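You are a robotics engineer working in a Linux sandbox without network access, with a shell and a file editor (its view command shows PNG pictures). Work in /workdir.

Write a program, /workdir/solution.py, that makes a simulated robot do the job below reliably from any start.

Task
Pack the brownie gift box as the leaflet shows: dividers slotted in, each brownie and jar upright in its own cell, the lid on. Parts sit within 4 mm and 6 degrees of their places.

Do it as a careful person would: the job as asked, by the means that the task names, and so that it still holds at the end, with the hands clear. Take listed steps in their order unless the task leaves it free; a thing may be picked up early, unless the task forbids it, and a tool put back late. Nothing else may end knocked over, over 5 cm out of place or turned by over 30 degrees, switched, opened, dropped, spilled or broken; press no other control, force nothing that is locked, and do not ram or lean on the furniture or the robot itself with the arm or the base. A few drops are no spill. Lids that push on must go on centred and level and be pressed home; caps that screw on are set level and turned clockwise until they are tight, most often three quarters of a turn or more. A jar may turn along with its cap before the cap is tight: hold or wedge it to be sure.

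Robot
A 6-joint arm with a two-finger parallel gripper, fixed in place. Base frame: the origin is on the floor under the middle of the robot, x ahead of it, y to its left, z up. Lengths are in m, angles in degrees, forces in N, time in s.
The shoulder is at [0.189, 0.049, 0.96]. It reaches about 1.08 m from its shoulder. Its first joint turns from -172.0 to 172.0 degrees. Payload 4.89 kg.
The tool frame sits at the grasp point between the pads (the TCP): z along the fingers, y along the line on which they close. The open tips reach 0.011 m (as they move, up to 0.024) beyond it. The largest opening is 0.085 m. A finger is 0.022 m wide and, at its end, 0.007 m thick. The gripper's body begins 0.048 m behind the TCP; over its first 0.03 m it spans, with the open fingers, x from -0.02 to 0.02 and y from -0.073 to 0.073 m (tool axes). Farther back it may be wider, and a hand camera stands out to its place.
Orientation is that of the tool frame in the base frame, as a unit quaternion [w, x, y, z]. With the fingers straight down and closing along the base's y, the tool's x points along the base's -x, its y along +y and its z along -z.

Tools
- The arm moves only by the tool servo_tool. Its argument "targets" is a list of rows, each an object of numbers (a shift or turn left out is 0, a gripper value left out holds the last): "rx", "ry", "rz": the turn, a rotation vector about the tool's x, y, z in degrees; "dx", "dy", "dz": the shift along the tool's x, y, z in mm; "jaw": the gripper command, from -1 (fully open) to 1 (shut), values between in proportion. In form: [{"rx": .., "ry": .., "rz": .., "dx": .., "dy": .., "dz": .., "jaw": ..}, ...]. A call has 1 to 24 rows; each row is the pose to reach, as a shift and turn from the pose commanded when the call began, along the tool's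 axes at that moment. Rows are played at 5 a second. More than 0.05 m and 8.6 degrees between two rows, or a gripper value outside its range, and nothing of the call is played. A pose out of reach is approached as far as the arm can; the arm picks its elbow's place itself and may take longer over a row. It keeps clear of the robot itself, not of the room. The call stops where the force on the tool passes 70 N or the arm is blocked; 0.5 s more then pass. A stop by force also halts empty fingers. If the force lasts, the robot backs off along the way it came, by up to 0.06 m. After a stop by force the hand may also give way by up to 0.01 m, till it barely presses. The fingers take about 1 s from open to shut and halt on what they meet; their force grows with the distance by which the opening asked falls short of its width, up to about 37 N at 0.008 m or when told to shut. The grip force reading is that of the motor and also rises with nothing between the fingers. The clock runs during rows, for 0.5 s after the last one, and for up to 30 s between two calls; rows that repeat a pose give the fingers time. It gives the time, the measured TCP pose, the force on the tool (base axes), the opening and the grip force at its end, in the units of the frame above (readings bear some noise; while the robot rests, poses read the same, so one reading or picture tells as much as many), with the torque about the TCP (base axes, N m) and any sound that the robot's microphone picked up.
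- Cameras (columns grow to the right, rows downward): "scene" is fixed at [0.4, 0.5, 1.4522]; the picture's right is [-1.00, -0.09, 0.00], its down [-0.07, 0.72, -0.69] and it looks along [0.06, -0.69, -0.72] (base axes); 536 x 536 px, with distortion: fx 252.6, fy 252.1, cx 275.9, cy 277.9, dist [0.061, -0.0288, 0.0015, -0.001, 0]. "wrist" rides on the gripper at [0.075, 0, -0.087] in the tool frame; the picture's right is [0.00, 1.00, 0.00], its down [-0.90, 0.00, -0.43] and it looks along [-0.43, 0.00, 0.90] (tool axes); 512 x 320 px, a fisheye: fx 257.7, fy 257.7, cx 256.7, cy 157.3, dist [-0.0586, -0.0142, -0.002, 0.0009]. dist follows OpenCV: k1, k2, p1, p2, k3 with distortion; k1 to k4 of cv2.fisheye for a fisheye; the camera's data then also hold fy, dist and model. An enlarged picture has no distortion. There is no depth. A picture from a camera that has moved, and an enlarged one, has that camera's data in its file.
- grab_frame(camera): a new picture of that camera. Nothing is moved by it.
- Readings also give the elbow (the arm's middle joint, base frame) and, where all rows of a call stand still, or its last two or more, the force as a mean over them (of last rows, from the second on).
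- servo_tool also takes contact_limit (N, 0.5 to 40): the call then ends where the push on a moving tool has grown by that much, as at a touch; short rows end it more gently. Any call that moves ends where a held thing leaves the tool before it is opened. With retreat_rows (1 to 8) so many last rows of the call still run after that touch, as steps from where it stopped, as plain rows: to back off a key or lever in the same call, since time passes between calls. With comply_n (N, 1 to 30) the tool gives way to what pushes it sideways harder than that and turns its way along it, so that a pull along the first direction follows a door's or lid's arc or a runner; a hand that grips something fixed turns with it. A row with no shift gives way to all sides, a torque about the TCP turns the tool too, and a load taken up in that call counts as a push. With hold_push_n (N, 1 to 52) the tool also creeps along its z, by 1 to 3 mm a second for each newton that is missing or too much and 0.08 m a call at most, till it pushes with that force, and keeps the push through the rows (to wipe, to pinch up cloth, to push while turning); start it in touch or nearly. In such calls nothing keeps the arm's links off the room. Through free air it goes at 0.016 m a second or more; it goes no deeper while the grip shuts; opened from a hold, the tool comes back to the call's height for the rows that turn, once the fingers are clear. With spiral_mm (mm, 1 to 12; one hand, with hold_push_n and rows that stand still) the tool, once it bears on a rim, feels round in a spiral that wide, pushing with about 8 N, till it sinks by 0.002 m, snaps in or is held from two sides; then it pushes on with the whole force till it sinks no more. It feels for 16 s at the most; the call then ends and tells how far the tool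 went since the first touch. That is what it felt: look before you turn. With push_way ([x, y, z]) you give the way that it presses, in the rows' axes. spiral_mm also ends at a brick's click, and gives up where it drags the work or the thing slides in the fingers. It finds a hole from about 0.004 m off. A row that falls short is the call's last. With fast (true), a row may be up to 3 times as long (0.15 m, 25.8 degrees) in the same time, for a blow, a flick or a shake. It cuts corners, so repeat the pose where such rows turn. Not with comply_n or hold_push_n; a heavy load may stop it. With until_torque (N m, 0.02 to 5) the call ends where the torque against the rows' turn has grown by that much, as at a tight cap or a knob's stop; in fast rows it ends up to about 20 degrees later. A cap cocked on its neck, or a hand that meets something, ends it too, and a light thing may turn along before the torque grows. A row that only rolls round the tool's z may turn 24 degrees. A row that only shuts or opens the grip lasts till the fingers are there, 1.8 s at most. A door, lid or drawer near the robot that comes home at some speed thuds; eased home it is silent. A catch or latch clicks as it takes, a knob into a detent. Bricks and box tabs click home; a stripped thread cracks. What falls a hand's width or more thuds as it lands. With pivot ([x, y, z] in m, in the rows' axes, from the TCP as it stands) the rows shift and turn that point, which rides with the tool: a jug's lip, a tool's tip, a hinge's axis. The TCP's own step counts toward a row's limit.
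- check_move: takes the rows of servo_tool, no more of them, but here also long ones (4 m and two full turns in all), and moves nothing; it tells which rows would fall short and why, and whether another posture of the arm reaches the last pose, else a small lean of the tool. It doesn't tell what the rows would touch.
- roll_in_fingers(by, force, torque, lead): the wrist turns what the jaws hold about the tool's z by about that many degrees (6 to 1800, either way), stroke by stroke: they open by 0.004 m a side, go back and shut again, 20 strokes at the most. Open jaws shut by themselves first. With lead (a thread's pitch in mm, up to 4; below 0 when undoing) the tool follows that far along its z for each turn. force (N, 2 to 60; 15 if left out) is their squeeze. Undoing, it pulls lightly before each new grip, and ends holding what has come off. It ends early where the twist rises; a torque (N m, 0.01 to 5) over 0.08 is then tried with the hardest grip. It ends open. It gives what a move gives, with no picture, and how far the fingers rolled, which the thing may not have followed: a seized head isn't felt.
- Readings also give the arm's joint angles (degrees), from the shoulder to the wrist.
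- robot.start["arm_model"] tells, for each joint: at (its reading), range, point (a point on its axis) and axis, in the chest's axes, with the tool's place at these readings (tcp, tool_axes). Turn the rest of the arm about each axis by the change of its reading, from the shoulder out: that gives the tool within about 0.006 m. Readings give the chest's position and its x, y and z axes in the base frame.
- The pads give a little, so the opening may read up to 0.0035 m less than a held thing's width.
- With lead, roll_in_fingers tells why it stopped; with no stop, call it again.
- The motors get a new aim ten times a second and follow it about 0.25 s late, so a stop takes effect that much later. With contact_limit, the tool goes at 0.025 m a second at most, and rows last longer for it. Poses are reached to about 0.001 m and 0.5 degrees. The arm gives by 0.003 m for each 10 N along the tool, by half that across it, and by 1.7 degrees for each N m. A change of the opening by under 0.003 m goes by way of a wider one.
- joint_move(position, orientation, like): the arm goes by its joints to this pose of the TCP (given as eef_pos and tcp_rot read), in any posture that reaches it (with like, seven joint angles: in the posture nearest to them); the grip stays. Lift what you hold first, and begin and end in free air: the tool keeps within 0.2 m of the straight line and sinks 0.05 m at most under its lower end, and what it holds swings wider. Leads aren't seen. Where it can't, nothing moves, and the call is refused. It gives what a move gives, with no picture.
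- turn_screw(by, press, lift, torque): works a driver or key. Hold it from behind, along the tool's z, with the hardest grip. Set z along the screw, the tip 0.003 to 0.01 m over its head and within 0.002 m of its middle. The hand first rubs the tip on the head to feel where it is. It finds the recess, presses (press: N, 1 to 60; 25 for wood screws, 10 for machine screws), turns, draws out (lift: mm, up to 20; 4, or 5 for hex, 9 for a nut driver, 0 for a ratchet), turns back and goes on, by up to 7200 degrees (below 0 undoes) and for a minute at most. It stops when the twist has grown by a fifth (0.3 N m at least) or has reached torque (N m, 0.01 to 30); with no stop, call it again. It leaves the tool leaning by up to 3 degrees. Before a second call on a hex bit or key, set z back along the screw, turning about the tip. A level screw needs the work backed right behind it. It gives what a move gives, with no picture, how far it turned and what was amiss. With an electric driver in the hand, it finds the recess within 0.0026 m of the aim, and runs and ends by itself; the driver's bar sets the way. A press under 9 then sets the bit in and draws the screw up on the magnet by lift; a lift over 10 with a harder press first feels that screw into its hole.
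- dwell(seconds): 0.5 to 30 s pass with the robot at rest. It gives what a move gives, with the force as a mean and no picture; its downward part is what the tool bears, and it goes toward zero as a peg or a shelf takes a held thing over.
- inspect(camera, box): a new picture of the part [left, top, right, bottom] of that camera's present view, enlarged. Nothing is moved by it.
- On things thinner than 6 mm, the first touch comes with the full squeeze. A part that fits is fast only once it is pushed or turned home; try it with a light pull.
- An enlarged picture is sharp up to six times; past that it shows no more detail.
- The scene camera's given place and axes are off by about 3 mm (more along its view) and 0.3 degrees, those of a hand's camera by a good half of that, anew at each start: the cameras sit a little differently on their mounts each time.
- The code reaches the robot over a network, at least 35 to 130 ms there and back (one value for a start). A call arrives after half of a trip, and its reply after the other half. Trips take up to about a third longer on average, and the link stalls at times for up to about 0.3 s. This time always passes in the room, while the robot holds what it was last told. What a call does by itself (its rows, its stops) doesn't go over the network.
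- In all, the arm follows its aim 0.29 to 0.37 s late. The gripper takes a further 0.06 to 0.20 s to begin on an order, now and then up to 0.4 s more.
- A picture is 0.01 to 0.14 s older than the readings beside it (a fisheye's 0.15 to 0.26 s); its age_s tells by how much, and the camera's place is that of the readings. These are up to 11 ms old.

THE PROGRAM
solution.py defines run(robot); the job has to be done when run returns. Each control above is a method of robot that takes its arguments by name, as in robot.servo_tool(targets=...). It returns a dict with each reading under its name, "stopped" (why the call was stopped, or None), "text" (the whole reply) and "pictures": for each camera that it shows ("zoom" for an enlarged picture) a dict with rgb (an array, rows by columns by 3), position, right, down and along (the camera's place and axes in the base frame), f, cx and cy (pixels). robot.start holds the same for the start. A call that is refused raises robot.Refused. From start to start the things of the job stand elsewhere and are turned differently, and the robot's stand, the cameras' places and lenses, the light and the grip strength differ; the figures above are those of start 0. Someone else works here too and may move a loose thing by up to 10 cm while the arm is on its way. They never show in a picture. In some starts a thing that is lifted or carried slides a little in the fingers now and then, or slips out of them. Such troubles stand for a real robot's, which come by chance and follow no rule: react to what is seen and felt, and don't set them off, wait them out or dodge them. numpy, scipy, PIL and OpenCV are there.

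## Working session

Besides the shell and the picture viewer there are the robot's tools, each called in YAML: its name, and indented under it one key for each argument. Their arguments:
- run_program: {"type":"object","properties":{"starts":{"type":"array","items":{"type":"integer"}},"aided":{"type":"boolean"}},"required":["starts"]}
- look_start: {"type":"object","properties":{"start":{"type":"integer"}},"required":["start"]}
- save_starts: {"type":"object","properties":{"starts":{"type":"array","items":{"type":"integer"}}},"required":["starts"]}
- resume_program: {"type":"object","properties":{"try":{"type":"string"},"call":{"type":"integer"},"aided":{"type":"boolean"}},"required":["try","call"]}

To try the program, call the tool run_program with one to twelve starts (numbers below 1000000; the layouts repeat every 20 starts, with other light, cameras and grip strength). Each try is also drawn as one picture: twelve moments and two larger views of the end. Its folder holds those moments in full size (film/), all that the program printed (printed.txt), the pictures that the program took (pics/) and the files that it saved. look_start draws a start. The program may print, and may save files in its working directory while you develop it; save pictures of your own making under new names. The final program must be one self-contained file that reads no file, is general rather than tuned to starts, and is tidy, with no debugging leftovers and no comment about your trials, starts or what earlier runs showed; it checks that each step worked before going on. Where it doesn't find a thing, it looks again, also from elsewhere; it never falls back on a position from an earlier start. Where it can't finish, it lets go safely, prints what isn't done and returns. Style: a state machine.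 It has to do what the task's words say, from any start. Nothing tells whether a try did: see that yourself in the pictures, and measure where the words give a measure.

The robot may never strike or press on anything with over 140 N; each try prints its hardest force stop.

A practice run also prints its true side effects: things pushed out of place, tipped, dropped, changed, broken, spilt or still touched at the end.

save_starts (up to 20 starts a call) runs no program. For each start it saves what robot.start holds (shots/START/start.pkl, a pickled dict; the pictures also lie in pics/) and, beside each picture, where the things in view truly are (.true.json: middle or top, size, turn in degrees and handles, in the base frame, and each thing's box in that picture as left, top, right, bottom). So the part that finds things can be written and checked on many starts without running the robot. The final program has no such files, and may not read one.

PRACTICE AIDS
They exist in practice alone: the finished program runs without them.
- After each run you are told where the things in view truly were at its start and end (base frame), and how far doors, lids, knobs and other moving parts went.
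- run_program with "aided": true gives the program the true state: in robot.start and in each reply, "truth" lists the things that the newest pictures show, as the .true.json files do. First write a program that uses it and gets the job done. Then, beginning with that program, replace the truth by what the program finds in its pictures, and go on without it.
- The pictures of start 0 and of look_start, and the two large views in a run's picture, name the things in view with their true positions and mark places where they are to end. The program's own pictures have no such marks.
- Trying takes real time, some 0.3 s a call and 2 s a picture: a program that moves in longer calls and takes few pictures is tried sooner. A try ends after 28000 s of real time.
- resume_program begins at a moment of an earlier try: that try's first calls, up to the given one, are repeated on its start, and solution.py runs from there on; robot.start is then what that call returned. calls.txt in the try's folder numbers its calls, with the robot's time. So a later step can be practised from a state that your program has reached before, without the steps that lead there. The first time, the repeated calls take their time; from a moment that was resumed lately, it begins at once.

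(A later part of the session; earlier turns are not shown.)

```bash
cd /workdir; cat src/65_find*; cat src/20_arm*; cat src/05_dbg.py; cat main_drop.py; cat st.sh rep.sh
```

```text
# ---------------------------------------------------------------- finding things

WHITE_OVER_TABLE = np.array([0.10, 0.08])
HUES = {"raspberry": (-10, 30), "toffee": (-75, -35), "jar": (-92, -68), "pistachio": (-120, -80)}


def tints(image):
    """Red and blue against green, from log colours: these do not change with shade."""
    return image[..., ::2] - image[..., 1:2]


def along_lines(image, lines, yaw, chart):
    return cv2.filter2D(image.astype(np.float32), -1, line_kernel(lines, yaw, chart.step),
                        borderType=cv2.BORDER_CONSTANT)


def find_box(views, chart, yaws, count=1):
    """The places that best match the box's bright rim: (score, pose)."""
    scores = 0
    for view in views:
        image, valid = view.flatten(chart)
        band = rectangle_scores(image.mean(2), valid, chart, (BOX_HALF + BOX_INNER) / 2, 9 * MM, 0.15, yaws)
        scores = scores + np.maximum(band, 0)
    return peaks(scores, chart, yaws, 0.1, count)


def fit_box(views, guess):
    """The box's exact pose, together with the camera's place on its mount."""
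    starts = [guess] + [guess @ shift(*corner) for corner in corners(4 * MM)]
    return best_fit(views, box_outline(True), starts, (5, 5, 5, 0.01, 0.01, 2), (6, 4, 2.5, 1.5, 1, 0.7), calibrate=True)


def find_white(view, table):
    """The tint that white has in this light, judged from the green table around the box."""
    image, valid = view.flatten(Chart(table, (-0.2, 0.2), (-0.45, 0.45), 4 * MM))
    found = tints(image)[valid]
    rank = np.argsort(found[:, 0])
    return np.median(found[rank[len(rank) // 10:len(rank) // 3]], 0) + WHITE_OVER_TABLE


def bare_table(views, chart, white):
    """1 where the chart shows the table's green, -1 where it shows something else."""
    total = 0
    for view in views:
        image, valid = view.flatten(chart)
        red = tints(cv2.blur(image, (3, 3)))[..., 0] - white[0]
        total = total + np.clip(-1 - red / (WHITE_OVER_TABLE[0] / 2), -1, 1) * valid
    return np.clip(total, -1, 1)


def find_side_walls(views, table, white):
    """Blocks for whatever stands beyond the table's ends, as far as these are in view."""
    chart = Chart(table, (-0.18, 0.18), (-0.8, 0.8), 2 * MM)
    green = bare_table(views, chart, white)
    y = chart.local[0, :, 1][(green > 0).mean(0) > 0.15]
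    return [Block.between((-0.2, end, -0.1), (1, end + side, 1), table)
            for end, side in ((y.min(), -1), (y.max(), 1))]


def find_leaflet(views, table, white):
    chart, yaws = Chart(table, (0.05, 0.5), (-0.6, 0.5), 4 * MM), np.arange(-30, 31, 2.0)
    green, half = bare_table(views, chart, white), LEAFLET_WIDTH / 2
    lines = [((x, -half), (x, half), weight) for x, weight in ((-0.01, 0.3), (0.01, -0.2), (0.04, -0.2))]
    lines += [((0, side * (half + gap)), (0.03, side * (half + gap)), weight)
              for side in (1, -1) for gap, weight in ((0.015, 0.075), (-0.01, -0.075))]
    score, place = peaks(np.array([along_lines(green, lines, yaw, chart) for yaw in yaws]), chart, yaws, 0.1, 1)[0]
    return Fit(views, leaflet_outline(), place, (15, 15, 0.1, 0.01, 0.01, 3), (8, 4, 2)).pose if score > 0.4 else None


def goldness(colours, white):
    return np.clip((white[1] - tints(colours)[..., 1]) / 0.5, 0, 1)


def golden(views, points, white):
    """How golden these points look, from 0 to 1, in the view that shows it best."""
    return max((goldness(logs(view.sample(view.project(points))), white)[seen].mean()
                for view in views if (seen := view.sees(points)).mean() > 0.5), default=0)


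def find_rack(views, chart, yaws, white, blocks, places):
    """The rack's frame at the dividers' tops, given the places that still hold a divider."""
    gold, count = 0, 0
    for view in views:
        image, valid = view.flatten(chart, blocks)
        gold = gold + goldness(image, white) * valid
        count = count + valid
    gold, lines = gold / np.maximum(count, 1), []
    for kind, y in places:
        half = Divider(kind, np.eye(4)).half[0]
        lines += [((-half, y), (half, y), 1)] + [((-half, y + gap), (half, y + gap), -0.3) for gap in (-0.018, 0.018)]
        for side, (gap, weight) in itertools.product((1, -1), ((-0.012, 0.2), (0.012, -0.2))):
            lines.append(((side * half, y), (side * (half + gap), y), weight))
    scores = np.array([along_lines(gold, lines, yaw, chart) for yaw in yaws]) / len(places)
    (score, place), = peaks(scores, chart, yaws, 0.1, 1)
    DBG.log('      rack', round(score, 2), DBG.P(place))  # DBG
    return place if score > 0.35 else None


class GoldMap:
    """Where a view shows gold (1) or something else (-1); 0 over the given blocks and out of view."""

    def __init__(self, view, white, blocks):
        red, blue = np.moveaxis(tints(logs(cv2.blur(view.colour, (3, 3)))) - white, -1, 0)
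        gold = np.clip((-blue - np.maximum(0.24, 1.9 * red)) / 0.08, -1, 1) * view.free_mask(blocks)
        self.view, self.map = view, gold.astype(np.float32)

    def at(self, points):
        pixels = self.view.project(points)
        return lookup(self.map, pixels) * self.view.inside(pixels)


def find_fallen(golds, charts, kind):
    """A divider at the likeliest place on these charts, where all views show a golden streak, or None."""
    half, yaws, found = Divider(kind, np.eye(4)).half[0], np.arange(0, 180, 4.0), []
    lines = [((-half, y), (half, y), weight) for y, weight in ((0, 0.8), (-0.012, 0.1), (0.012, 0.1))]
    lines += [((side * half, 0), (side * (half + 0.02), 0), -0.1) for side in (1, -1)]
    for chart in charts:
        votes = np.array([gold.at(chart.points) for gold in golds])
        share = votes.sum(0) / np.maximum(np.abs(votes).sum(0), 1)
        found += peaks(np.array([along_lines(share, lines, yaw, chart) for yaw in yaws]), chart, yaws, 0.1, 1)
    score, place = max(found, key=lambda peak: peak[0])
    DBG.log('      fallen', round(score, 2), DBG.P(place))  # DBG
    return Fallen(kind, place @ shift(*-Fallen.middle)) if score > 0.3 else None


def find_lid(views, chart, blocks):
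    scores, yaws = 0, np.arange(-90, 90, 3.0)
    for view in views:
        image, valid = view.flatten(chart, blocks)
        band = rectangle_scores(tints(image)[..., 0], valid, chart, Lid.half - Lid.border / 2, Lid.border, 0.25, yaws)
        scores = np.maximum(scores, band)
    (score, place), = peaks(scores, chart, yaws, 0.1, 1)
    fit = Lid("lid", place).fit_standing(views, blocks)
    DBG.log('      lid', round(score, 2), round(fit.support("top"), 2), DBG.P(fit.pose))  # DBG
    return [Lid("lid", fit.pose)] if score > 0.5 and fit.support("top") > 0.5 else []


def sweet_shapes(view, chart, blocks):
    """Places on the chart's plane that are bordered like a brownie or a jar: (score, pose, round)."""
    chart = chart.seen_in(view)
    if chart is None:
        return []
    image, valid = view.flatten(chart, blocks)
    slope_x, slope_y = np.gradient(cv2.GaussianBlur(image, (0, 0), 0.8), axis=(0, 1))
    yaws, half, radius = np.arange(0, 90, 7.5), 20.1 * MM, 19 * MM
    squares, arcs = [], np.zeros((4, *valid.shape))
    for yaw in yaws:
        c, s = np.cos(np.radians(yaw)), np.sin(np.radians(yaw))
        first, second = (np.sqrt(np.square(slope_x * p + slope_y * q) @ np.ones(3)) for p, q in ((c, s), (-s, c)))
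        square = 1
        for side in range(4):
            edge, angle = np.tanh(np.maximum((first - second) * (-1) ** side, 0) / 0.08) * valid, yaw + 90 * side
            square = square * (0.03 + along_lines(edge, [((half, -0.017), (half, 0.017), 1)], angle, chart))
            arcs[side] += along_lines(edge, [((radius, -MM), (radius, MM), 1 / len(yaws))], angle, chart)
        squares.append(square)
    stacks = {False: np.array(squares), True: (arcs + 0.03).prod(0, keepdims=True)}
    return [(score, place, round_) for round_, scores in stacks.items()
            for score, place in peaks(np.abs(scores) ** 0.25, chart, yaws, 0.012, 25) if score > 0.55]


def top_kind(view, place, round_, white):
    """Names a sweet by its top in one view, as (saturation, kind or None).
    Glare bleaches a glossy top but for its border, so the hue is taken from the richest colours."""
    chart = Chart(place, (-0.01975, 0.02), (-0.01975, 0.02), MM / 2)
    colours, local = (cv2.resize(grid, (40, 40), interpolation=cv2.INTER_AREA)
                      for grid in (logs(view.sample(view.project(chart.points))), chart.local))
    reach = np.linalg.norm(local, 2 if round_ else np.inf, axis=-1) + round_ * MM
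    tint, inner = tints(colours) - white, reach < 16 * MM
    saturation = np.hypot(*np.median(tint[inner], 0))
    richest = np.median(sorted(tint[reach < 20 * MM], key=np.linalg.norm)[-60:], 0)
    hue, kinds = np.degrees(np.arctan2(richest[1], richest[0])), ["jar"]
    if not round_:
        relief = (colours - median_filter(colours, (9, 9, 1)))[inner]
        sector = (np.arctan2(local[..., 1], local[..., 0])[inner] // (np.pi / 4)).astype(int) % 8
        if (np.bincount(sector, np.abs(relief).max(1) > 0.08) > 3).sum() < 7:
            return saturation, None
        darkest = np.percentile(relief[:, 1], 4)
        if darkest < -0.38 and saturation < 0.33 and -78 < hue < -25:
            return saturation, "blondie"
        kinds = ["raspberry", "pistachio"] * int(darkest < -0.2) + ["toffee"] * int(darkest > -0.4)
    kinds = [kind for kind in kinds if HUES[kind][0] < hue < HUES[kind][1] and np.hypot(*richest) > 0.35]
    return saturation, next(iter(kinds), None)


def sweet_kind(views, place, round_, white, blocks):
    """Names a sweet by the view in which glare bleaches it least."""
    top = apply(place, corners([0.012, 0.012, 0]))
    names = [top_kind(view, place, round_, white) for view in views if view.sees(top, blocks).all()]
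    return max(names, key=lambda name: name[0], default=(0, None))[1]


def find_sweets(views, chart, white, blocks, known=()):
    """The sweets other than the known parts that stand about upright, with their tops near the chart."""
    shapes, found = [shape for view in views for shape in sweet_shapes(view, chart, blocks)], []

    def taken(place):
        middle = apply(place, -15 * MM * UP)
        return any(block.distance(middle) < 8 * MM for block in blocks) or any(
            part.blocks[0].distance(middle) < (18 if isinstance(part, Divider) else 12) * MM for part in (*known, *found))

    for score, place, round_ in sorted(shapes, key=lambda shape: -shape[0]):
        if taken(place) or score < 0.8 and sweet_kind(views, place, round_, white, blocks) is None:
            continue
        fit = Sweet("jar" if round_ else "brownie", place).fit_standing(views, blocks)
        kind = sweet_kind(views, fit.pose, round_, white, blocks)
        DBG.log('      shape', round(score, 2), kind, np.round(fit.pose[:3, 3], 3), round(fit.support("top", "seam"), 2), round(fit.support("side"), 2))  # DBG
        needed = max(0.5, 1.35 - score if kind in ("toffee", "jar") else 0)
        if kind and fit.support("top", "seam") > needed and not taken(fit.pose):
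            found.append(Sweet(kind, fit.pose))
            found[-1].fit, found[-1].score = fit, score  # DBG
    return found


def find_strays(views, chart, white, blocks):
    """Places on the chart where something brown or golden shows that the blocks do not account for."""
    warm, count = 0, 0
    blocks = [Block(block.frame, block.half + 4 * MM) for block in blocks]
    for view in views:
        image, valid = view.flatten(chart, blocks)
        warm = warm + valid * ((tints(image) - white) @ (1, -1) > 0.25)
        count = count + valid
    share = cv2.blur(warm / np.maximum(count, 1), (int(30 * MM / chart.step),) * 2)
    DBG.log('      strays', [(round(score, 2), np.round(place[:2, 3], 3)) for score, place in peaks(share[None], chart, [0], 0.06, 4)])  # DBG
    return [place for score, place in peaks(share[None], chart, [0], 0.06, 4) if score > 0.3]

# ---------------------------------------------------------------- hand and arm

FULL_OPENING = 85 * MM
FINGERS_DOWN = turn(y=180)
CAMERA_MOUNT = pose(Rotation.from_euler("ZXZ", [-90, 25.5, 180], degrees=True).as_matrix(),
                    (0.075, 0, -0.087))


def tip_reach(opening):
    """How far the finger tips stand beyond the TCP; they swing on a parallel linkage."""
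    link = 57.5 * MM
    return np.sqrt(link ** 2 - (opening / 2 - 5.7 * MM) ** 2) - 33 * MM


def hand_blocks(opening):
    """The gripper at this opening as boxes in the tool frame; the two pads come first."""
    w, tip = opening / 2 / MM, tip_reach(opening) / MM
    finger = [((-11, w, tip - 38), (11, w + 7.5, tip)),
              ((-8, w + 7, tip - 38), (8, w + 14, tip - 17)),
              ((-14, w + 1, tip - 58), (14, w + 22, tip - 34)),
              ((-14, w + 12, -62), (14, w + 33, tip - 43)),
              ((-20, 6, -92), (20, w + 16, tip - 40)),
              ((-14, 24, -96), (14, 69, -58))]
    parts = [(np.multiply(low, (1, side, 1)), np.multiply(high, (1, side, 1)))
             for low, high in finger for side in (1, -1)]
    parts.append(((-32, -43, -142), (32, 43, -64)))
    return [Block.between(np.multiply(low, MM), np.multiply(high, MM)) for low, high in parts]


@functools.cache
def hand_skin(opening):
    """Points on everything that rides on the flange, in the tool frame."""
    extras = [Block.between((-0.017, -0.017, -0.036), (0.017, 0.017, 0), CAMERA_MOUNT),
              Block.between((0.03, -0.008, -0.135), (0.085, 0.008, -0.105)),
              Block.between((-0.062, -0.024, -0.155), (-0.03, 0.024, -0.078))]
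    blocks = hand_blocks(opening)
    return np.vstack([b.skin(0.008) for b in blocks[:2]] + [b.skin(0.018) for b in blocks[2:] + extras])


class Kinematics:
    """Closed-form model of the arm in its elbow-up, wrist-down posture."""

    def __init__(self, start):
        model = start["arm_model"]
        point, axis = np.array(model["point"]), np.array(model["axis"])
        self.foot = np.array(start["chest position"]) + point[0]
        across = axis[1]

        def span(a, b):
            return np.linalg.norm(np.cross(point[b] - point[a], across))

        self.upper, self.fore = span(1, 3), span(3, 4)
        self.sideways = (point[5] - point[0]) @ across
        self.outward = abs((point[6] - point[5]) @ axis[5])
        self.to_tcp = (np.array(model["tcp"]) - point[5]) @ axis[6]
        self.range = np.array(model["range"])

    def solve(self, tool):
        """Returns the joint angles and the arm as spheres, or None out of reach."""
        along = tool[:3, 2]
        wrist = tool[:3, 3] - along * self.to_tcp - self.foot
        radius = np.hypot(*wrist[:2])
        if radius < self.sideways + 0.03:
            return None
        pan = np.arctan2(wrist[1], wrist[0]) - np.arcsin(self.sideways / radius)
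        out = np.array([np.cos(pan), np.sin(pan), 0])
        across = np.cross(UP, out)
        neck = unit(np.cross(along, across))
        knuckle = wrist - neck * self.outward
        r, h = knuckle @ out, knuckle[2]
        reach = np.hypot(r, h)
        bend = (reach ** 2 - self.upper ** 2 - self.fore ** 2) / (2 * self.upper * self.fore)
        if abs(bend) > 1:
            return None
        bend = np.arccos(bend)
        lift = np.arctan2(r, h) - np.arctan2(self.fore * np.sin(bend),
                                             self.upper + self.fore * np.cos(bend))
        elbow = self.upper * (out * np.sin(lift) + UP * np.cos(lift))
        pitch = lift + bend - np.arctan2(-neck[2], neck @ out)
        swing = np.arccos(along @ across)
        roll = np.arctan2(-tool[:3, 1] @ -neck, -tool[:3, 0] @ neck)
        angles = np.degrees([pan, lift, 0, bend, pitch, swing, roll])
        inner = knuckle - across * self.sideways
        links = [(across * 0.138, elbow + across * 0.138, 0.062),
                 (elbow + across * 0.15, elbow, 0.068),
                 (elbow, inner, 0.048),
                 (inner - across * 0.016, knuckle, 0.05),
                 (knuckle - neck * 0.018, wrist, 0.05),
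                 (wrist - along * 0.018, wrist + along * 0.09, 0.048)]
        steps = np.linspace(0, 1, 7)[:, None]
        centres = np.vstack([a + steps * (b - a) for a, b, _ in links]) + self.foot
        return angles, centres, np.repeat([radius for _, _, radius in links], len(steps))

    def slack(self, angles):
        """Degrees left to the nearest joint limit."""
        room = np.minimum(angles - self.range[:, 0], self.range[:, 1] - angles)
        return room[self.range[:, 1] > self.range[:, 0]].min()

class DBG:
    import pickle as _p
    n=0; ncall=0; tag=''; quiet=False
    @staticmethod
    def call(arm,batch,options):
        r=arm.reply; e=inv(batch[-1])@arm.tool
        sol=arm.kinematics.solve(arm.tool)
        dj=np.abs(sol[0]-r['joint angles']).max() if sol else -1
        DBG.log(f"    t{r['time']} n{len(batch)} {np.round(arm.tool[:3,3]*1000,1)} err{np.round((arm.tool[:3,3]-batch[-1][:3,3])*1000,1)} F{r.get('mean force',r['contact_force'])} T{r['ft_torque']} w{r['grip_width']*1000:.1f} g{r['finger_force']}",options or '',f'DJ{dj:.1f} {r["joint angles"]} {np.round(sol[0],1) if sol else 0}' if dj>2 or dj<0 else '',r['stopped'] or '',{k:v for k,v in r.items() if k not in DBG.known} or '')
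    known=('mean force','stopped','text','time','eef_pos','tcp_rot','contact_force','ft_torque','grip_width','finger_force','joint angles','elbow',"joints allow a turn about the tool's z of",'chest position','chest axes','truth','pictures')
    @staticmethod
    def view(arm,view,picture):
        DBG.n+=1
        d={k:v for k,v in picture.items() if k!='rgb'}
        with open('views.pkl','ab') as f: DBG._p.dump(dict(n=DBG.n,pic=d,correction=arm.correction,opening=arm.opening,tag=DBG.tag,time=arm.reply['time'],key=int(view.rgb.astype(int).sum()),truth=arm.reply.get('truth')),f)
        view.n=DBG.n
        DBG.log(f"    view {DBG.n} {DBG.tag}")
    class Count:
        def __init__(s,r): s.r=r; s.start=r.start; s.Refused=r.Refused
        def __getattr__(s,n):
            f=getattr(s.r,n)
            def g(**k):
                out=f(**k)
                if n!='check_move' or DBG.count_checks: DBG.ncall+=1
                return out
            return g
    count_checks=True
    @staticmethod
    def snap(p,name):
        import copy
        d={k:v for k,v in p.__dict__.items() if k not in('robot','arm','room','views','fallback')}
        strip=lambda q:(type(q).__name__,q.kind,q.pose) if isinstance(q,Part) else [strip(x) for x in q] if isinstance(q,list) else q
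        def flat(q):
            if isinstance(q,Part): return ('PART',type(q).__name__,q.kind,q.pose)
            if isinstance(q,Block): return ('BLOCK',q.frame,q.half)
            if isinstance(q,Hold): return ('HOLD',*q)
            if isinstance(q,list): return [flat(x) for x in q]
            if isinstance(q,dict): return {k:flat(x) for k,x in q.items()}
            return q
        a=p.arm
        with open('states.pkl','ab') as f: DBG._p.dump(flat(dict(call=DBG.ncall,state=name,p=d,room=dict(parts=p.room.parts,fixtures=p.room.fixtures,hub=p.room.hub),arm=dict(correction=a.correction,offsets=a.offsets,aim=a.aim,jaw=a.jaw,landings=a.landings))),f)
    @staticmethod
    def restore(robot,run,call,state=None):
        import glob,re,types
        def back(q):
            if isinstance(q,tuple) and q and isinstance(q[0],str):
                if q[0]=='PART': return globals()[q[1]](q[2],q[3])
                if q[0]=='BLOCK': return Block(q[1],q[2])
                if q[0]=='HOLD': return Hold(*q[1:])
            if isinstance(q,list): return [back(x) for x in q]
            if isinstance(q,dict): return {k:back(x) for k,x in q.items()}
            return q
        with open(f'/workdir/runs/{run}/states.pkl','rb') as f:
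            while True:
                s=DBG._p.load(f)
                if s['call']==call and state in(None,s['state']): break
        s=back(s); n=int(re.search(r'start(\d+)',run).group(1))
        st=DBG._p.load(open(f'/workdir/runs/{run}/start.pkl','rb'))
        p=Packer(types.SimpleNamespace(start=st,Refused=KeyError)); DBG.ncall=call
        if robot: p.robot=p.arm.robot=DBG.Count(robot); p.arm.reply=robot.start
        p.__dict__.update(s['p']); p.room.__dict__.update(s['room']); p.arm.__dict__.update(s['arm']); p.fallback=p.recover
        DBG.save('start',st); DBG.save('box',(p.box,p.arm.correction))
        return p,getattr(p,s['state'])
    @staticmethod
    def save(name,obj):
        with open(name+'.pkl','wb') as f: DBG._p.dump(obj,f)
    @staticmethod
    def log(*a):
        with open('log.txt','a') as f: print(*a,file=f)
    @staticmethod
    def P(T): return f'{np.round(T[:3,3]*1000,1)} {np.round(rotvec(T),1)}'
    @staticmethod
    def seat(*a): DBG.log('SEAT',*a)
    @staticmethod
    def say(*a,**k): DBG.log(*a); print(*a,**k)
np.set_printoptions(suppress=True)


class Stager(Packer):
    """Practice only: lets each part of the chosen kinds go once, somewhere on its way."""
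    staged = ()
    def carry(self):
        n = len(self.done)
        if n not in self.staged and type(self.load) is Divider:
            self.staged += (n,)
            rng = np.random.default_rng(int(abs(self.box[0, 3]) * 1e7) + n)
            share = 0 if rng.random() < 0.1 else rng.uniform(0.1, 1)
            now = swing_twist(self.arm.aim @ FINGERS_DOWN)[1]
            goal = min((self.over_seat(y, 25 * MM) for y in (0, 180)), key=lambda t: travel(t, self.arm.aim))
            line = self.arm.line(self.arm.aim, goal)
            if share:
                self.arm.follow(line[:max(2, int(share * len(line)))])
            else:
                self.arm.move(shift(z=-rng.uniform(0, .035)) @ self.arm.aim)
            self.arm.grip(rng.uniform(5, 9) * MM)
            DBG.log('STAGED', n, round(share, 2))
            raise Setback("staged drop")
        return super().carry()
    def locate(self):
        if len(self.done) >= 5:
            return self.finish
        return super().locate()


def run(robot):
    DBG.save('start', robot.start); robot = DBG.Count(robot)
    packer = Stager(robot)
    packer.run(packer.find_box)
#!/bin/bash
# st.sh run : condensed story
grep -E "^STAGED|^SETBACK|fallen|anyhow|^level|^lay_on|^SEAT|^TAMP|  plan |^give_up|^pluck|^free" $1/log.txt | grep -v "staged drop" | awk '/  plan /{p=$0; next} {if(p && $0 ~ /^(level|lay_on)/) print p; p=""; print}' | sed 's/  */ /g' | cut -c1-150
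#!/bin/bash
# rep.sh run-prefix : setbacks, nudges, tamps
for r in runs/$1*; do echo "== $r: centre $(grep -c '^centre' $r/log.txt) square $(grep -c '^square' $r/log.txt) noreach $(grep -c NOREACH $r/log.txt) tamp $(grep -c '^tamp' $r/log.txt) level $(grep -c '^level' $r/log.txt) minroute $(grep route $r/log.txt | awk '{print $2}' | sort -n | head -3 | tr '\n' ' ')"; grep SETBACK $r/log.txt | cut -c9-130; done
```

```bash
cd /workdir; for s in 90 12; do echo "=== $s"; ./st.sh runs/030_start$s; done
```

```text
=== 90
STAGED 0 0.73
 fallen 1.02 [520.4 40.2 741.6] [ 0. 0. 103.9]
 anyhow [23, 24, 25] 0.89 0.96 0.97 [493.5 30. 780.4] [-42.1 -90.2 72.1] lean 91
 anyhow [27, 28, 29] 0.84 0.96 0.96 [493.7 30. 780.5] [-42.2 -90.4 72. ] lean 91
SETBACK 192.5 grasp long the fingers did not close on the part None [-57. 90. 72.]
 anyhow [31, 32, 33] 0.81 0.96 0.91 [493.4 29. 781.4] [-41. -88.6 73.1] lean 89
 plan long 12.6 (13.583, 180.0, 0.0, 0.0, -88.831, 0.045, 0.035, 0.013, 0.048, 0.018)
lay_on_wall long #160
 anyhow [34, 35, 36] 0.84 0.88 0.97 [ 560.8 -158.9 786.8] [ -0.1 127.9 -126.7] lean 91
SETBACK 265.8 grasp long the fingers did not close on the part None [ -24. -113. 82.]
 anyhow [38, 39, 40] 0.9 0.92 0.94 [ 562. -134.7 787.3] [ -0.9 127. -127. ] lean 90
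 anyhow [41, 42, 43] 0.82 0.93 0.93 [ 562. -134.8 787.2] [ -0.8 126.9 -127.1] lean 90
 plan long 7.5 (12.0, 180.0, 0.0, 0.0, -89.917, 0.045, 0.035, 0.013, 0.0, 0.018)
lay_on_wall long #239
 anyhow [44, 45, 46] 0.89 0.87 0.98 [ 560.7 -160.4 787. ] [ -0.8 127. -126.8] lean 90
 plan long 4.4 (4.5, 180.0, 0.0, 0.0, -45.0, 0.03, 0.003, 0.02, 0.025, 0.015)
level long #276
SEAT 385 long 0.9 -0.3 0.1 0 
STAGED 1 0.26
 fallen 1.13 [505.7 189.4 756.5] [ 0. 0. 164.]
 anyhow [57, 58, 59] 0.78 0.84 1.0 [509.6 206.5 762.7] [ 13.6 108. 129.1] lean 80
 anyhow [61, 62, 63] 0.79 0.85 1.0 [509.7 206.5 762.4] [ 13.8 108.2 128.9] lean 80
SETBACK 482.2 grasp long a move was cut short stopped in row 1: the force on [-55. 228. 61.]
 anyhow [65, 66, 67] 0.82 0.86 1.0 [509.7 206.2 762. ] [ 14.1 109.4 127.9] lean 81
SETBACK 508.2 grasp long a move was cut short stopped in row 1: the force on [-32. 224. 60.]
 anyhow [69, 70, 71] 0.73 0.87 0.96 [509.8 206. 762.4] [ 13.8 108. 129.1] lean 80
SETBACK 545.0 grasp long the fingers did not close on the part None [ -8. 218. 34.]
 anyhow [73, 74, 75] 0.79 0.84 0.96 [509.6 205.9 764.5] [ 13.6 104.8 131.4] lean 77
SETBACK 586.0 grasp long the fingers did not close on the part None [-56. 231. 40.]
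 anyhow [77, 78, 79] 0.77 0.35 0.83 [509.5 205.2 760.7] [ 16.4 126.6 112.6] lean 97
SETBACK 626.3 grasp long the fingers did not close on the part None [-79. 235. 40.]
 anyhow [81, 82, 83] 0.8 0.84 0.96 [509.1 203.6 763.4] [ 13.9 106.6 130. ] lean 79
 plan long 10.7 (14.375, 180.0, 0.0, 0.0, 78.744, 0.045, 0.034, 0.013, -0.071, 0.018)
lay_on_wall long #530
SETBACK 663.7 put_back long a move was cut short stopped in row 10: the held th [-10. 121. 121.]
 fallen 1.08 [523.8 138.4 786.5] [ 0. 0. 116.]
 anyhow [91, 92, 93] 0.87 0.89 0.98 [506.6 131.4 784.4] [-54.8 -87.3 91.6] lean 88
 anyhow [94, 95, 96] 0.86 0.86 1.0 [506.4 131.3 784.7] [-54.8 -87.3 91.6] lean 88
 plan long 10.3 (12.0, 180.0, 0.0, 0.0, -88.468, 0.045, 0.035, 0.013, 0.0, 0.018)
lay_on_wall long #600
 anyhow [97, 98, 99] 0.86 0.88 0.92 [ 562.3 -161. 787. ] [ -0.2 127.1 -127.3] lean 90
 plan long 6.0 (8.5, 180.0, 0.0, 0.0, -45.0, 0.03, 0.003, 0.02, 0.05, 0.015)
level long #631
SETBACK 800.4 carry long a move was cut short stopped in row 7: the held thi [ 12. -26. 112.]
give_up long #640
=== 12
STAGED 0 0.72
 fallen 1.0 [468.2 47.2 756.5] [ 0. 0. 119.4]
 anyhow [21, 22, 23] 0.89 0.96 0.96 [450.3 33.9 778. ] [ -43.2 -100.3 71.6] lean 99
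 anyhow [24, 25, 26] 0.89 0.95 0.97 [450.4 33.8 778.2] [ -43.1 -100.1 71.8] lean 99
SETBACK 179.0 grasp long the fingers did not close on the part None [-52. 94. 72.]
 anyhow [28, 29, 30] 0.89 0.96 0.97 [449.3 33. 777.9] [ -43.1 -100.2 71.9] lean 99
 plan long 11.1 (13.583, 180.0, 0.0, 0.0, -99.12, 0.045, 0.035, 0.013, 0.048, 0.018)
lay_on_wall long #147
 anyhow [31, 32, 33] 0.82 0.87 0.92 [ 511.4 -158.4 786.9] [ -0.7 127.8 -126.4] lean 91
 plan long 4.7 (4.5, 180.0, 0.0, 0.0, -45.0, 0.03, 0.003, 0.02, 0.025, 0.015)
level long #178
SEAT 291 long 0.7 0.2 -0.6 0 
STAGED 1 0.8
 fallen 0.96 [503.7 12.7 786.5] [ 0. 0. 107.2]
 anyhow [44, 45, 46] 0.88 0.94 0.93 [491.4 4.9 780.8] [-38. -81.2 81.1] lean 80
 anyhow [47, 48, 49] 0.84 0.91 0.93 [491.3 5. 780.8] [-38.1 -81.3 81. ] lean 81
SETBACK 395.0 grasp long a move was cut short stopped in row 3: the held thi [-19. 89. 85.]
 fallen 0.89 [506.6 6.7 786.5] [ 0. 0. 107.2]
 anyhow [57, 58, 59] 0.83 0.94 0.94 [493.5 6.2 779.1] [-41.2 -83.1 77.7] lean 84
 anyhow [60, 61, 62] 0.83 0.94 0.94 [493.2 6.2 779.1] [-41.2 -83.2 77.6] lean 84
SETBACK 484.7 grasp long a move was cut short stopped in row 3: the held thi [-16. 92. 85.]
 fallen 0.95 [518.7 12.5 741.5] [ 0. 0. 107.2]
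 anyhow [70, 71, 72] 0.81 0.9 0.92 [495.3 8.4 776.1] [-45.7 -86.1 72.8] lean 89
 anyhow [73, 74, 75] 0.82 0.96 0.92 [495.4 8.2 776.1] [-45.8 -86.2 72.7] lean 89
SETBACK 573.1 grasp long a move was cut short stopped in row 3: the held thi [-12. 92. 85.]
 fallen 0.97 [515.8 18.5 756.5] [ 0. 0. 103.2]
 anyhow [83, 84, 85] 0.83 0.95 0.97 [497. 9.4 774.5] [-49.8 -88. 69.8] lean 93
 anyhow [86, 87, 88] 0.78 0.95 0.99 [496.9 9.5 774.3] [-50. -88.4 69.5] lean 93
SETBACK 657.1 grasp long the fingers did not close on the part None [-9. 93. 71.]
 anyhow [90, 91, 92] 0.82 0.97 0.94 [497.3 9.3 774.5] [-49.6 -88.2 70. ] lean 93
 plan long 10.4 (14.375, 180.0, 0.0, 0.0, -92.629, 0.045, 0.035, 0.013, 0.071, 0.018)
lay_on_wall long #499
 anyhow [93, 94, 95] 0.77 0.87 0.93 [ 508.6 -157.8 786.7] [ -0.1 127.3 -127.1] lean 90
SETBACK 732.6 grasp long the fingers did not close on the part None [ -25. -110. 83.]
 anyhow [97, 98, 99] 0.86 0.86 0.94 [ 506.1 -140.8 786.8] [ -8.3 -123.2 123.4] lean 90
 anyhow [100, 101, 102] 0.83 0.86 0.93 [ 506. -140.9 787.1] [ -8.2 -123.4 123.2] lean 90
 plan long 7.6 (12.0, 180.0, 0.0, 0.0, -90.076, 0.045, 0.035, 0.013, 0.0, 0.018)
lay_on_wall long #572
 anyhow [103, 104, 105] 0.86 0.87 0.94 [ 507.8 -160.3 786.8] [ -1.8 -126.5 126.4] lean 90
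 plan long 4.9 (4.5, 180.0, 0.0, 0.0, -45.0, 0.03, 0.003, 0.02, 0.025, 0.015)
level long #602
SEAT 854 long 0.8 -0.3 0.4 0 
STAGED 2 0
 fallen 0.69 [475.7 203.1 771.5] [-0. 0. 3.5]
 anyhow [116, 117, 118] 0.66 0.88 0.49 [473.1 201.5 779.2] [-0.4 0.1 4.3] lean 0
 anyhow [119, 120, 121] 0.63 0.88 0.48 [473. 201.6 779.3] [0.1 0.1 4.3] lean 0
 plan short 5.8 (0.0, 0.0, 0.0, 0.0, 0.0, 0.016, 0.003, 0.016, 0.0, 0.015)
level short #699
SEAT 983 shor 0.9 -0.3 0.3 0 
STAGED 3 0
 fallen 0.79 [480.8 128.3 771.5] [-0. 0. 3.5]
 anyhow [132, 133, 134] 0.63 0.9 0.37 [478.8 129.3 779.7] [-0.5 0. 3.6] lean 1
 anyhow [143, 144, 145] 0.62 0.91 0.36 [478.8 129.1 779.4] [-0.3 0.1 3.6] lean 0
 plan short 23.9 (0.0, 0.0, 0.0, 0.0, 0.0, 0.016, 0.003, 0.016, 0.0, 0.015)
level short #828
SEAT 1180 shor 0.9 -0.6 -0.0 0 
SETBACK 1184.1 locate short the part is not where it was None [197. 295. 116.]
SETBACK 1193.6 locate short the part is not where it was None [191. 291. 116.]
SETBACK 1203.0 locate short the part is not where it was None [194. 284. 116.]
SETBACK 1215.5 locate short the part is not where it was None [195. 296. 117.]
SETBACK 1225.0 locate short the part is not where it was None [192. 291. 117.]
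SETBACK 1235.0 locate short the part is not where it was None [193. 290. 117.]
SETBACK 1244.3 locate short the part is not where it was None [194. 285. 116.]
SETBACK 1256.7 locate short the part is not where it was None [194. 296. 117.]
give_up short #922
```

```bash
cd /workdir; for s in 47 68; do echo "=== $s"; ./st.sh runs/030_start$s | head -50; done; cat src/10_geom.py | sed -n 1,119p
```

```text
=== 47
STAGED 0 0.94
SEAT 115 long 0.2 -1.0 -0.5 0 UNNAMED
SEAT 120 long 0.2 -0.1 1.6 0 
SEAT 127 long 0.0 -0.6 1.4 0 UNNAMED
SETBACK 127.1 check long the part is not in its place None [ 41. 0. 199.]
 fallen 1.1 [502.8 -71.8 771.7] [ 0. 0. 88.5]
 anyhow [26, 27, 28] 0.87 0.5 0.83 [520.9 -79.3 769.9] [77.6 67.8 77.1] lean 92
 anyhow [29, 30, 31] 0.86 0.77 0.94 [521.1 -79.2 769.5] [76.1 64.9 79.2] lean 89
 plan long 5.7 (15.167, 180.0, 0.0, 0.0, 89.417, 0.045, 0.035, 0.013, 0.095, 0.018)
lay_on_wall long #143
 anyhow [32, 33, 34] 0.91 0.9 0.94 [ 510.9 -210.2 787. ] [90.2 0.7 0.6] lean 90
 plan long 5.1 (4.5, 0.0, 0.0, 0.0, -45.0, 0.03, 0.003, 0.02, 0.025, 0.015)
level long #176
SEAT 294 long 0.8 -0.1 0.4 0 
STAGED 1 0.76
 fallen 0.99 [507.7 -27.3 756.7] [ 0. -0. 104.6]
 anyhow [45, 46, 47] 0.86 0.81 0.87 [485.2 -41.4 783.7] [-34.7 -79.5 84.2] lean 77
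 anyhow [50, 51, 52] 0.9 0.94 0.94 [485.2 -41.3 783.6] [-34.6 -79.5 84.2] lean 77
 plan long 3.2 (12.792, 180.0, 0.0, 0.0, -76.706, 0.045, 0.034, 0.013, 0.024, 0.018)
lay_on_wall long #280
 anyhow [53, 54, 55] 0.89 0.84 0.98 [ 511.2 -210.7 787.3] [ -0.5 126.8 -127.4] lean 90
 plan long 5.5 (4.5, 180.0, 0.0, 0.0, -45.0, 0.03, 0.003, 0.02, 0.025, 0.015)
level long #310
SEAT 479 long 0.9 0.4 0.5 0 
STAGED 2 0.45
 fallen 1.14 [462.1 47.5 756.7] [0. 0. 4.4]
 anyhow [66, 67, 68] 0.72 0.96 0.97 [464.3 30.6 746.9] [110. 2.3 3.9] lean 110
SEAT 598 shor 0.9 0.6 0.1 0 
SETBACK 601.0 locate short the part is not where it was None [-68. 162. 117.]
SETBACK 609.7 locate short the part is not where it was None [-52. 140. 117.]
SETBACK 620.0 locate short the part is not where it was None [-69. 158. 116.]
SETBACK 629.9 locate short the part is not where it was None [-70. 151. 117.]
SETBACK 638.9 locate short the part is not where it was None [-58. 138. 117.]
SETBACK 647.5 locate short the part is not where it was None [-59. 136. 118.]
SETBACK 653.1 locate short there is no room for the fingers None [-74. 124. 203.]
 fallen 1.07 [462.9 52.6 756.7] [ 0. -0. 176.5]
 anyhow [93, 94, 95] 0.75 0.96 0.97 [464.4 30.4 746.7] [ -2.9 146.7 -98. ] lean 112
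SETBACK 749.0 locate short the part is not where it was None [-60. 155. 115.]
give_up short #536
=== 68
STAGED 0 0.83
 fallen 0.83 [641.6 -96.6 771.2] [ 0. -0. 92.1]
 anyhow [23, 24, 25] 0.86 0.74 0.83 [ 637.9 -108.5 805. ] [ 9. -13. 96.8] lean 14
 anyhow [28, 29, 30] 0.87 0.78 0.78 [ 637.9 -108.4 804.6] [ 9.1 -12.8 96.8] lean 14
 plan long 6.4 (0.0, 180.0, 0.0, 0.0, 0.0, 0.016, 0.003, 0.016, 0.025, 0.015)
level long #136
SEAT 238 long 0.8 -0.1 0.0 0 
STAGED 1 0
 fallen 0.69 [647.5 173.7 771.2] [ 0. -0. 156.2]
 anyhow [41, 42, 43] 0.66 0.86 0.73 [644.2 175.5 779.4] [ -1.2 -5.9 155. ] lean 4
 anyhow [46, 47, 48] 0.65 0.89 0.71 [644.1 175.5 779.1] [ -1.2 -5.8 155. ] lean 4
 plan long 4.8 (0.0, 180.0, 0.0, 0.0, 0.0, 0.016, 0.003, 0.016, 0.025, 0.015)
level long #241
SEAT 380 long 0.7 -1.0 -0.4 0 
STAGED 2 0.56
 fallen 1.07 [654.4 -3.3 741.2] [0. 0. 0.1]
 anyhow [59, 60, 61] 0.78 0.92 0.97 [653.7 -23.4 756.2] [63.1 0.2 -0.1] lean 63
SEAT 495 shor 0.8 0.2 0.4 0 
STAGED 3 0
 fallen 0.7 [600. 80.7 771.2] [ 0. -0. 156.1]
 anyhow [75, 76, 77] 0.63 0.8 0.45 [599.3 80.2 779.3] [ -0.2 -0.8 155.2] lean 1
 anyhow [80, 81, 82] 0.63 0.91 0.39 [599.4 80.2 779.3] [ -0.1 -0.7 155.2] lean 1
 plan short 6.1 (0.0, 180.0, 0.0, 0.0, 0.0, 0.016, 0.003, 0.016, 0.0, 0.015)
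level short #432
SEAT 631 shor 0.9 0.5 -0.1 0 
SETBACK 631.2 locate short there is no room for the fingers None [-15. -1. 202.]
 fallen 1.07 [653.8 -3.3 741.2] [0. 0. 0.3]
 anyhow [92, 93, 94] 0.79 0.89 1.0 [653.7 -23.4 755.9] [63.3 0.2 -0. ] lean 63
SETBACK 692.4 locate short there is no room for the fingers None [ 85. -339. 165.]
 fallen 0.96 [650.8 -9.4 756.2] [0. 0. 0.3]
 anyhow [104, 105, 106] 0.9 0.83 1.0 [653.6 -22.8 756.2] [61.3 0.1 0.1] lean 61
SETBACK 753.7 locate short there is no room for the fingers None [-17. 149. 204.]
 fallen 1.14 [653.8 -6.3 741.2] [0. 0. 0.3]
 anyhow [114, 115, 116] 0.88 0.84 0.97 [653.7 -23. 756.2] [62. 0.1 0.1] lean 62
SETBACK 806.8 locate short there is no room for the fingers None [-13. 151. 204.]
 fallen 1.08 [653.8 -3.3 741.2] [0. 0. 0.3]
 anyhow [124, 125, 126] 0.76 0.94 1.0 [653.8 -23.5 755.7] [63.6 0.2 0. ] lean 64
SETBACK 865.5 locate short there is no room for the fingers None [ 85. -339. 165.]
 fallen 1.06 [656.8 -9.3 741.2] [0. 0. 0.3]
 anyhow [136, 137, 138] 0.84 0.8 0.97 [653.7 -22.8 756.7] [61.5 0.2 0. ] lean 61
SETBACK 929.7 locate short there is no room for the fingers None [ 85. -336. 165.]
 fallen 0.96 [650.8 -9.4 756.2] [0. 0. 0.3]
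 anyhow [148, 149, 150] 0.85 0.7 1.0 [653.6 -22.9 757.1] [61.4 0.2 0. ] lean 61
SETBACK 989.4 locate short there is no room for the fingers None [-17. 148. 204.]
 fallen 1.14 [653.8 -9.3 741.2] [0. 0. 0.3]
 anyhow [158, 159, 160] 0.91 0.77 0.97 [653.8 -22.8 756.7] [61.2 0.2 0. ] lean 61
SETBACK 1042.8 locate short there is no room for the fingers None [-13. 149. 203.]
give_up short #767
import collections
import copy
import functools
import itertools

import cv2
import numpy as np
from scipy.ndimage import median_filter
from scipy.spatial.transform import Rotation

MM = 0.001
UP = np.array([0.0, 0, 1])
SIDES = [(side * np.eye(3)[axis], np.eye(3)[1 - axis]) for axis in (0, 1) for side in (1, -1)]


# ---------------------------------------------------------------- geometry
# A pose is a 4 x 4 matrix. Lengths are in metres and angles in degrees.

def pose(rot=np.eye(3), at=(0, 0, 0)):
    out = np.eye(4)
    out[:3, :3], out[:3, 3] = rot, at
    return out


def shift(x=0.0, y=0.0, z=0.0):
    return pose(at=(x, y, z))


def turn(x=0.0, y=0.0, z=0.0):
    return pose(Rotation.from_rotvec([x, y, z], degrees=True).as_matrix())


def inv(frame):
    return pose(frame[:3, :3].T, -frame[:3, :3].T @ frame[:3, 3])


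def apply(frame, points):
    return np.asarray(points, float) @ frame[:3, :3].T + frame[:3, 3]


def about(point, motion):
    """The motion with its turn taken about this point."""
    return shift(*point) @ motion @ shift(*-np.asarray(point))


def rotvec(frame):
    return Rotation.from_matrix(frame[:3, :3]).as_rotvec(degrees=True)


def unit(vectors):
    return vectors / (np.linalg.norm(vectors, axis=-1, keepdims=True) + 1e-12)


def wrap(angle, period=360.0):
    return (angle + period / 2) % period - period / 2


def heading(frame):
    return np.degrees(np.arctan2(frame[1, 0], frame[0, 0]))


def lean(frame):
    """Angle between a frame's z axis and the vertical."""
    return np.degrees(np.arccos(np.clip(frame[2, 2], -1, 1)))


def apart(a, b):
    return np.linalg.norm(a[:3, 3] - b[:3, 3])


def travel(a, b):
    """About how far the hand moves between two poses."""
    cosine = np.clip(((a[:3, :3] * b[:3, :3]).sum() - 1) / 2, -1, 1)
    return apart(a, b) + 0.1 * np.arccos(cosine)


def corners(half):
    return np.array(list(itertools.product((-1, 1), repeat=3))) * half


def swing_twist(frame):
    """Splits a frame's rotation into turn(z=twist) @ turn(*swing), with a swing about a level axis."""
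    swing = unit(np.cross(frame[2, :3], UP)) * lean(frame)
    return swing, heading(frame @ turn(*-swing))


class Block:
    """An oriented box, used for obstacles and for things that hide others."""

    def __init__(self, frame, half):
        self.frame, self.half = frame, np.asarray(half, float)

    @classmethod
    def between(cls, low, high, frame=np.eye(4)):
        low, high = np.asarray(low, float), np.asarray(high, float)
        return cls(frame @ shift(*(low + high) / 2), np.abs(high - low) / 2)

    def moved(self, frame):
        return Block(frame @ self.frame, self.half)

    def distance(self, points):
        over = np.abs(apply(inv(self.frame), points)) - self.half
        return np.linalg.norm(np.maximum(over, 0), axis=-1) + np.minimum(over.max(-1), 0)

    def hides(self, eye, points, margin=0.0):
        back = inv(self.frame)
        origin = apply(back, eye)
        way = apply(back, points) - origin
        way = np.where(np.abs(way) < 1e-9, 1e-9, way)
        a, b = (-self.half - margin - origin) / way, (self.half + margin - origin) / way
        near, far = np.minimum(a, b).max(-1), np.maximum(a, b).min(-1)
        return (near < far) & (near < 1) & (far > 0)

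    def skin(self, step):
        """Points spread over the surface."""
        axes = [np.linspace(-h, h, max(2, int(np.ceil(2 * h / step)) + 1)) for h in self.half]
        grid = np.stack(np.meshgrid(*axes), -1).reshape(-1, 3)
        return apply(self.frame, grid[(np.abs(grid) > self.half - 1e-9).any(1)])
```

```bash
cd /workdir; awk '/^lay_on_wall long #160/,/^SETBACK 265.8/' runs/030_start90/log.txt | cut -c1-190 | tail -32; echo ......; awk '/^lay_on_wall long #239/,/^level long #276/' runs/030_start90/log.txt | cut -c1-190 | tail -16
```

```text
lay_on_wall long #160
      plan long 6.4 (5.2, 180.0, 0.0, 0.0, -52.0, 0.032, 0.003, 0.02, 0.025, 0.015)
put_back long #163
    t229.0 n3 [494.6  73.6 880.6] err[-0.   0.7 -0.7] F[-0.05, 0.07, -0.03] T[0.01, 0.0, 0.0] w35.2 g13.8    
      route 20 1
    t232.6 n14 [ 513.1 -144.5  874.1] err[-0.  -1.7  0.7] F[0.07, -0.3, -0.03] T[-0.01, 0.0, -0.01] w35.2 g14.0    
    t236.7 n19 [ 513.8 -141.6  803.5] err[0.7 1.2 3.1] F[0.5, -0.1, 0.0] T[-0.01, -0.01, 0.05] w35.2 g13.5 {'contact_limit': 3}  stopped in row 18: the force on the tool changed by as much a
    t238.2 n3 [ 513.8 -141.5  803.5] err[0.  0.1 0. ] F[-0.03, 0.0, -0.02] T[-0.02, 0.0, 0.03] w45.3 g0.0    
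    t240.3 n7 [ 513.6 -141.3  855.7] err[-0.2  0.3  0.1] F[0.03, 0.0, 0.21] T[-0.03, -0.03, 0.0] w45.3 g0.0    
locate long #169
      plan long 6.4 (5.2, 180.0, 0.0, 0.0, -52.0, 0.032, 0.003, 0.02, 0.025, 0.015)
      plan long 4.1 (0.0, 0.0, 0.0, 0.0, 0.0, 0.016, 0.003, 0.018, 0.025, 0.0)
      route 20 1
    t244.1 n14 [ 552.5 -160.7  942.6] err[-1.2 -0.1 -0.2] F[0.09, 0.11, -0.12] T[0.02, -0.01, -0.01] w85.3 g0.0    
    view 34 locate
      route 20 1
    t247.7 n14 [ 542.2 -143.2  942.4] err[ 1.  -0.4 -0.4] F[0.07, -0.08, -0.04] T[-0.03, 0.0, 0.02] w85.3 g0.0    
    view 35 locate
      route 20 1
    t251.4 n14 [ 554.2 -124.6  942.5] err[ 0.5  0.4 -0.3] F[0.17, -0.02, -0.3] T[-0.02, -0.01, -0.01] w85.3 g0.1    
    view 36 locate
      anyhow [34, 35, 36] 0.84 0.88 0.97 [ 560.8 -158.9  786.8] [  -0.1  127.9 -126.7] lean 91
grasp long #184
      plan long 6.6 (5.2, 180.0, 0.0, 0.0, -52.0, 0.032, 0.003, 0.02, 0.025, 0.015)
      route 20 1
    t256.4 n15 [ 535.9 -200.2  856.8] err[ 0.  -0.6  0. ] F[-0.15, -0.24, -0.19] T[-0.01, -0.02, -0.01] w32.5 g0.0    
      route 20 1
    t258.4 n6 [ 535.  -171.   819.9] err[-0.9  0.5 -1.7] F[0.22, 0.21, -0.22] T[0.0, -0.02, -0.04] w32.5 g0.1    
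    t260.4 n3 [ 534.9 -155.2  800.7] err[-0.9  0.7 -1.3] F[0.14, 0.35, -0.27] T[0.0, 0.01, 0.0] w32.5 g0.0 {'contact_limit': 6}   
    t263.9 n14 [ 536.5 -152.6  821.4] err[ 0.7 -1.6  0.3] F[-0.06, 0.0, -0.17] T[-0.01, -0.03, -0.03] w32.5 g0.1 {'contact_limit': 3}   
    t265.8 n3 [ 536.5 -152.6  821.4] err[ 0.5 -1.3  0.2] F[-0.07, -0.2, 0.07] T[-0.01, 0.0, -0.01] w0.0 g29.2    
SETBACK 265.8 grasp long the fingers did not close on the part None [ -24. -113.   82.]
......
      route 20 1
    t339.2 n14 [ 553.5 -125.   943.6] err[-0.2  0.   0.8] F[0.07, 0.05, -0.12] T[-0.01, 0.0, 0.06] w84.9 g0.1    
    view 46 locate
      anyhow [44, 45, 46] 0.89 0.87 0.98 [ 560.7 -160.4  787. ] [  -0.8  127.  -126.8] lean 90
grasp long #267
      plan long 4.4 (4.5, 180.0, 0.0, 0.0, -45.0, 0.03, 0.003, 0.02, 0.025, 0.015)
      route 20 1
    t344.4 n16 [ 537.7 -209.1  849.6] err[ 1.3  0.2 -0.8] F[0.2, 0.02, -0.13] T[-0.02, -0.03, 0.01] w29.7 g0.0    
      route 20 1
    t345.8 n3 [ 536.  -177.8  819.2] err[ 0.  -0.4  0.5] F[0.13, 0.3, -0.57] T[0.01, 0.02, 0.02] w29.7 g0.0    
    t347.9 n3 [ 534.5 -158.7  802.2] err[-1.3  1.   1.2] F[-0.3, 0.39, -0.21] T[0.0, 0.0, 0.0] w29.7 g0.0 {'contact_limit': 6}   
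    t351.2 n13 [ 536.3 -157.   817.2] err[ 0.6 -0.6 -0.5] F[0.43, -0.08, 0.32] T[0.01, -0.02, 0.0] w29.7 g0.0 {'contact_limit': 3}   
    t353.0 n3 [ 536.3 -156.9  817.7] err[ 0.5 -0.4  0.1] F[0.23, 0.79, 1.47] T[0.13, 0.14, -0.11] w4.3 g31.7    
    t354.9 n6 [ 536.1 -156.7  886. ] err[ 0.3 -0.2 -1.6] F[0.3, -0.5, -0.5] T[0.04, -0.01, 0.01] w3.1 g30.8    
carry long #276
level long #276
```

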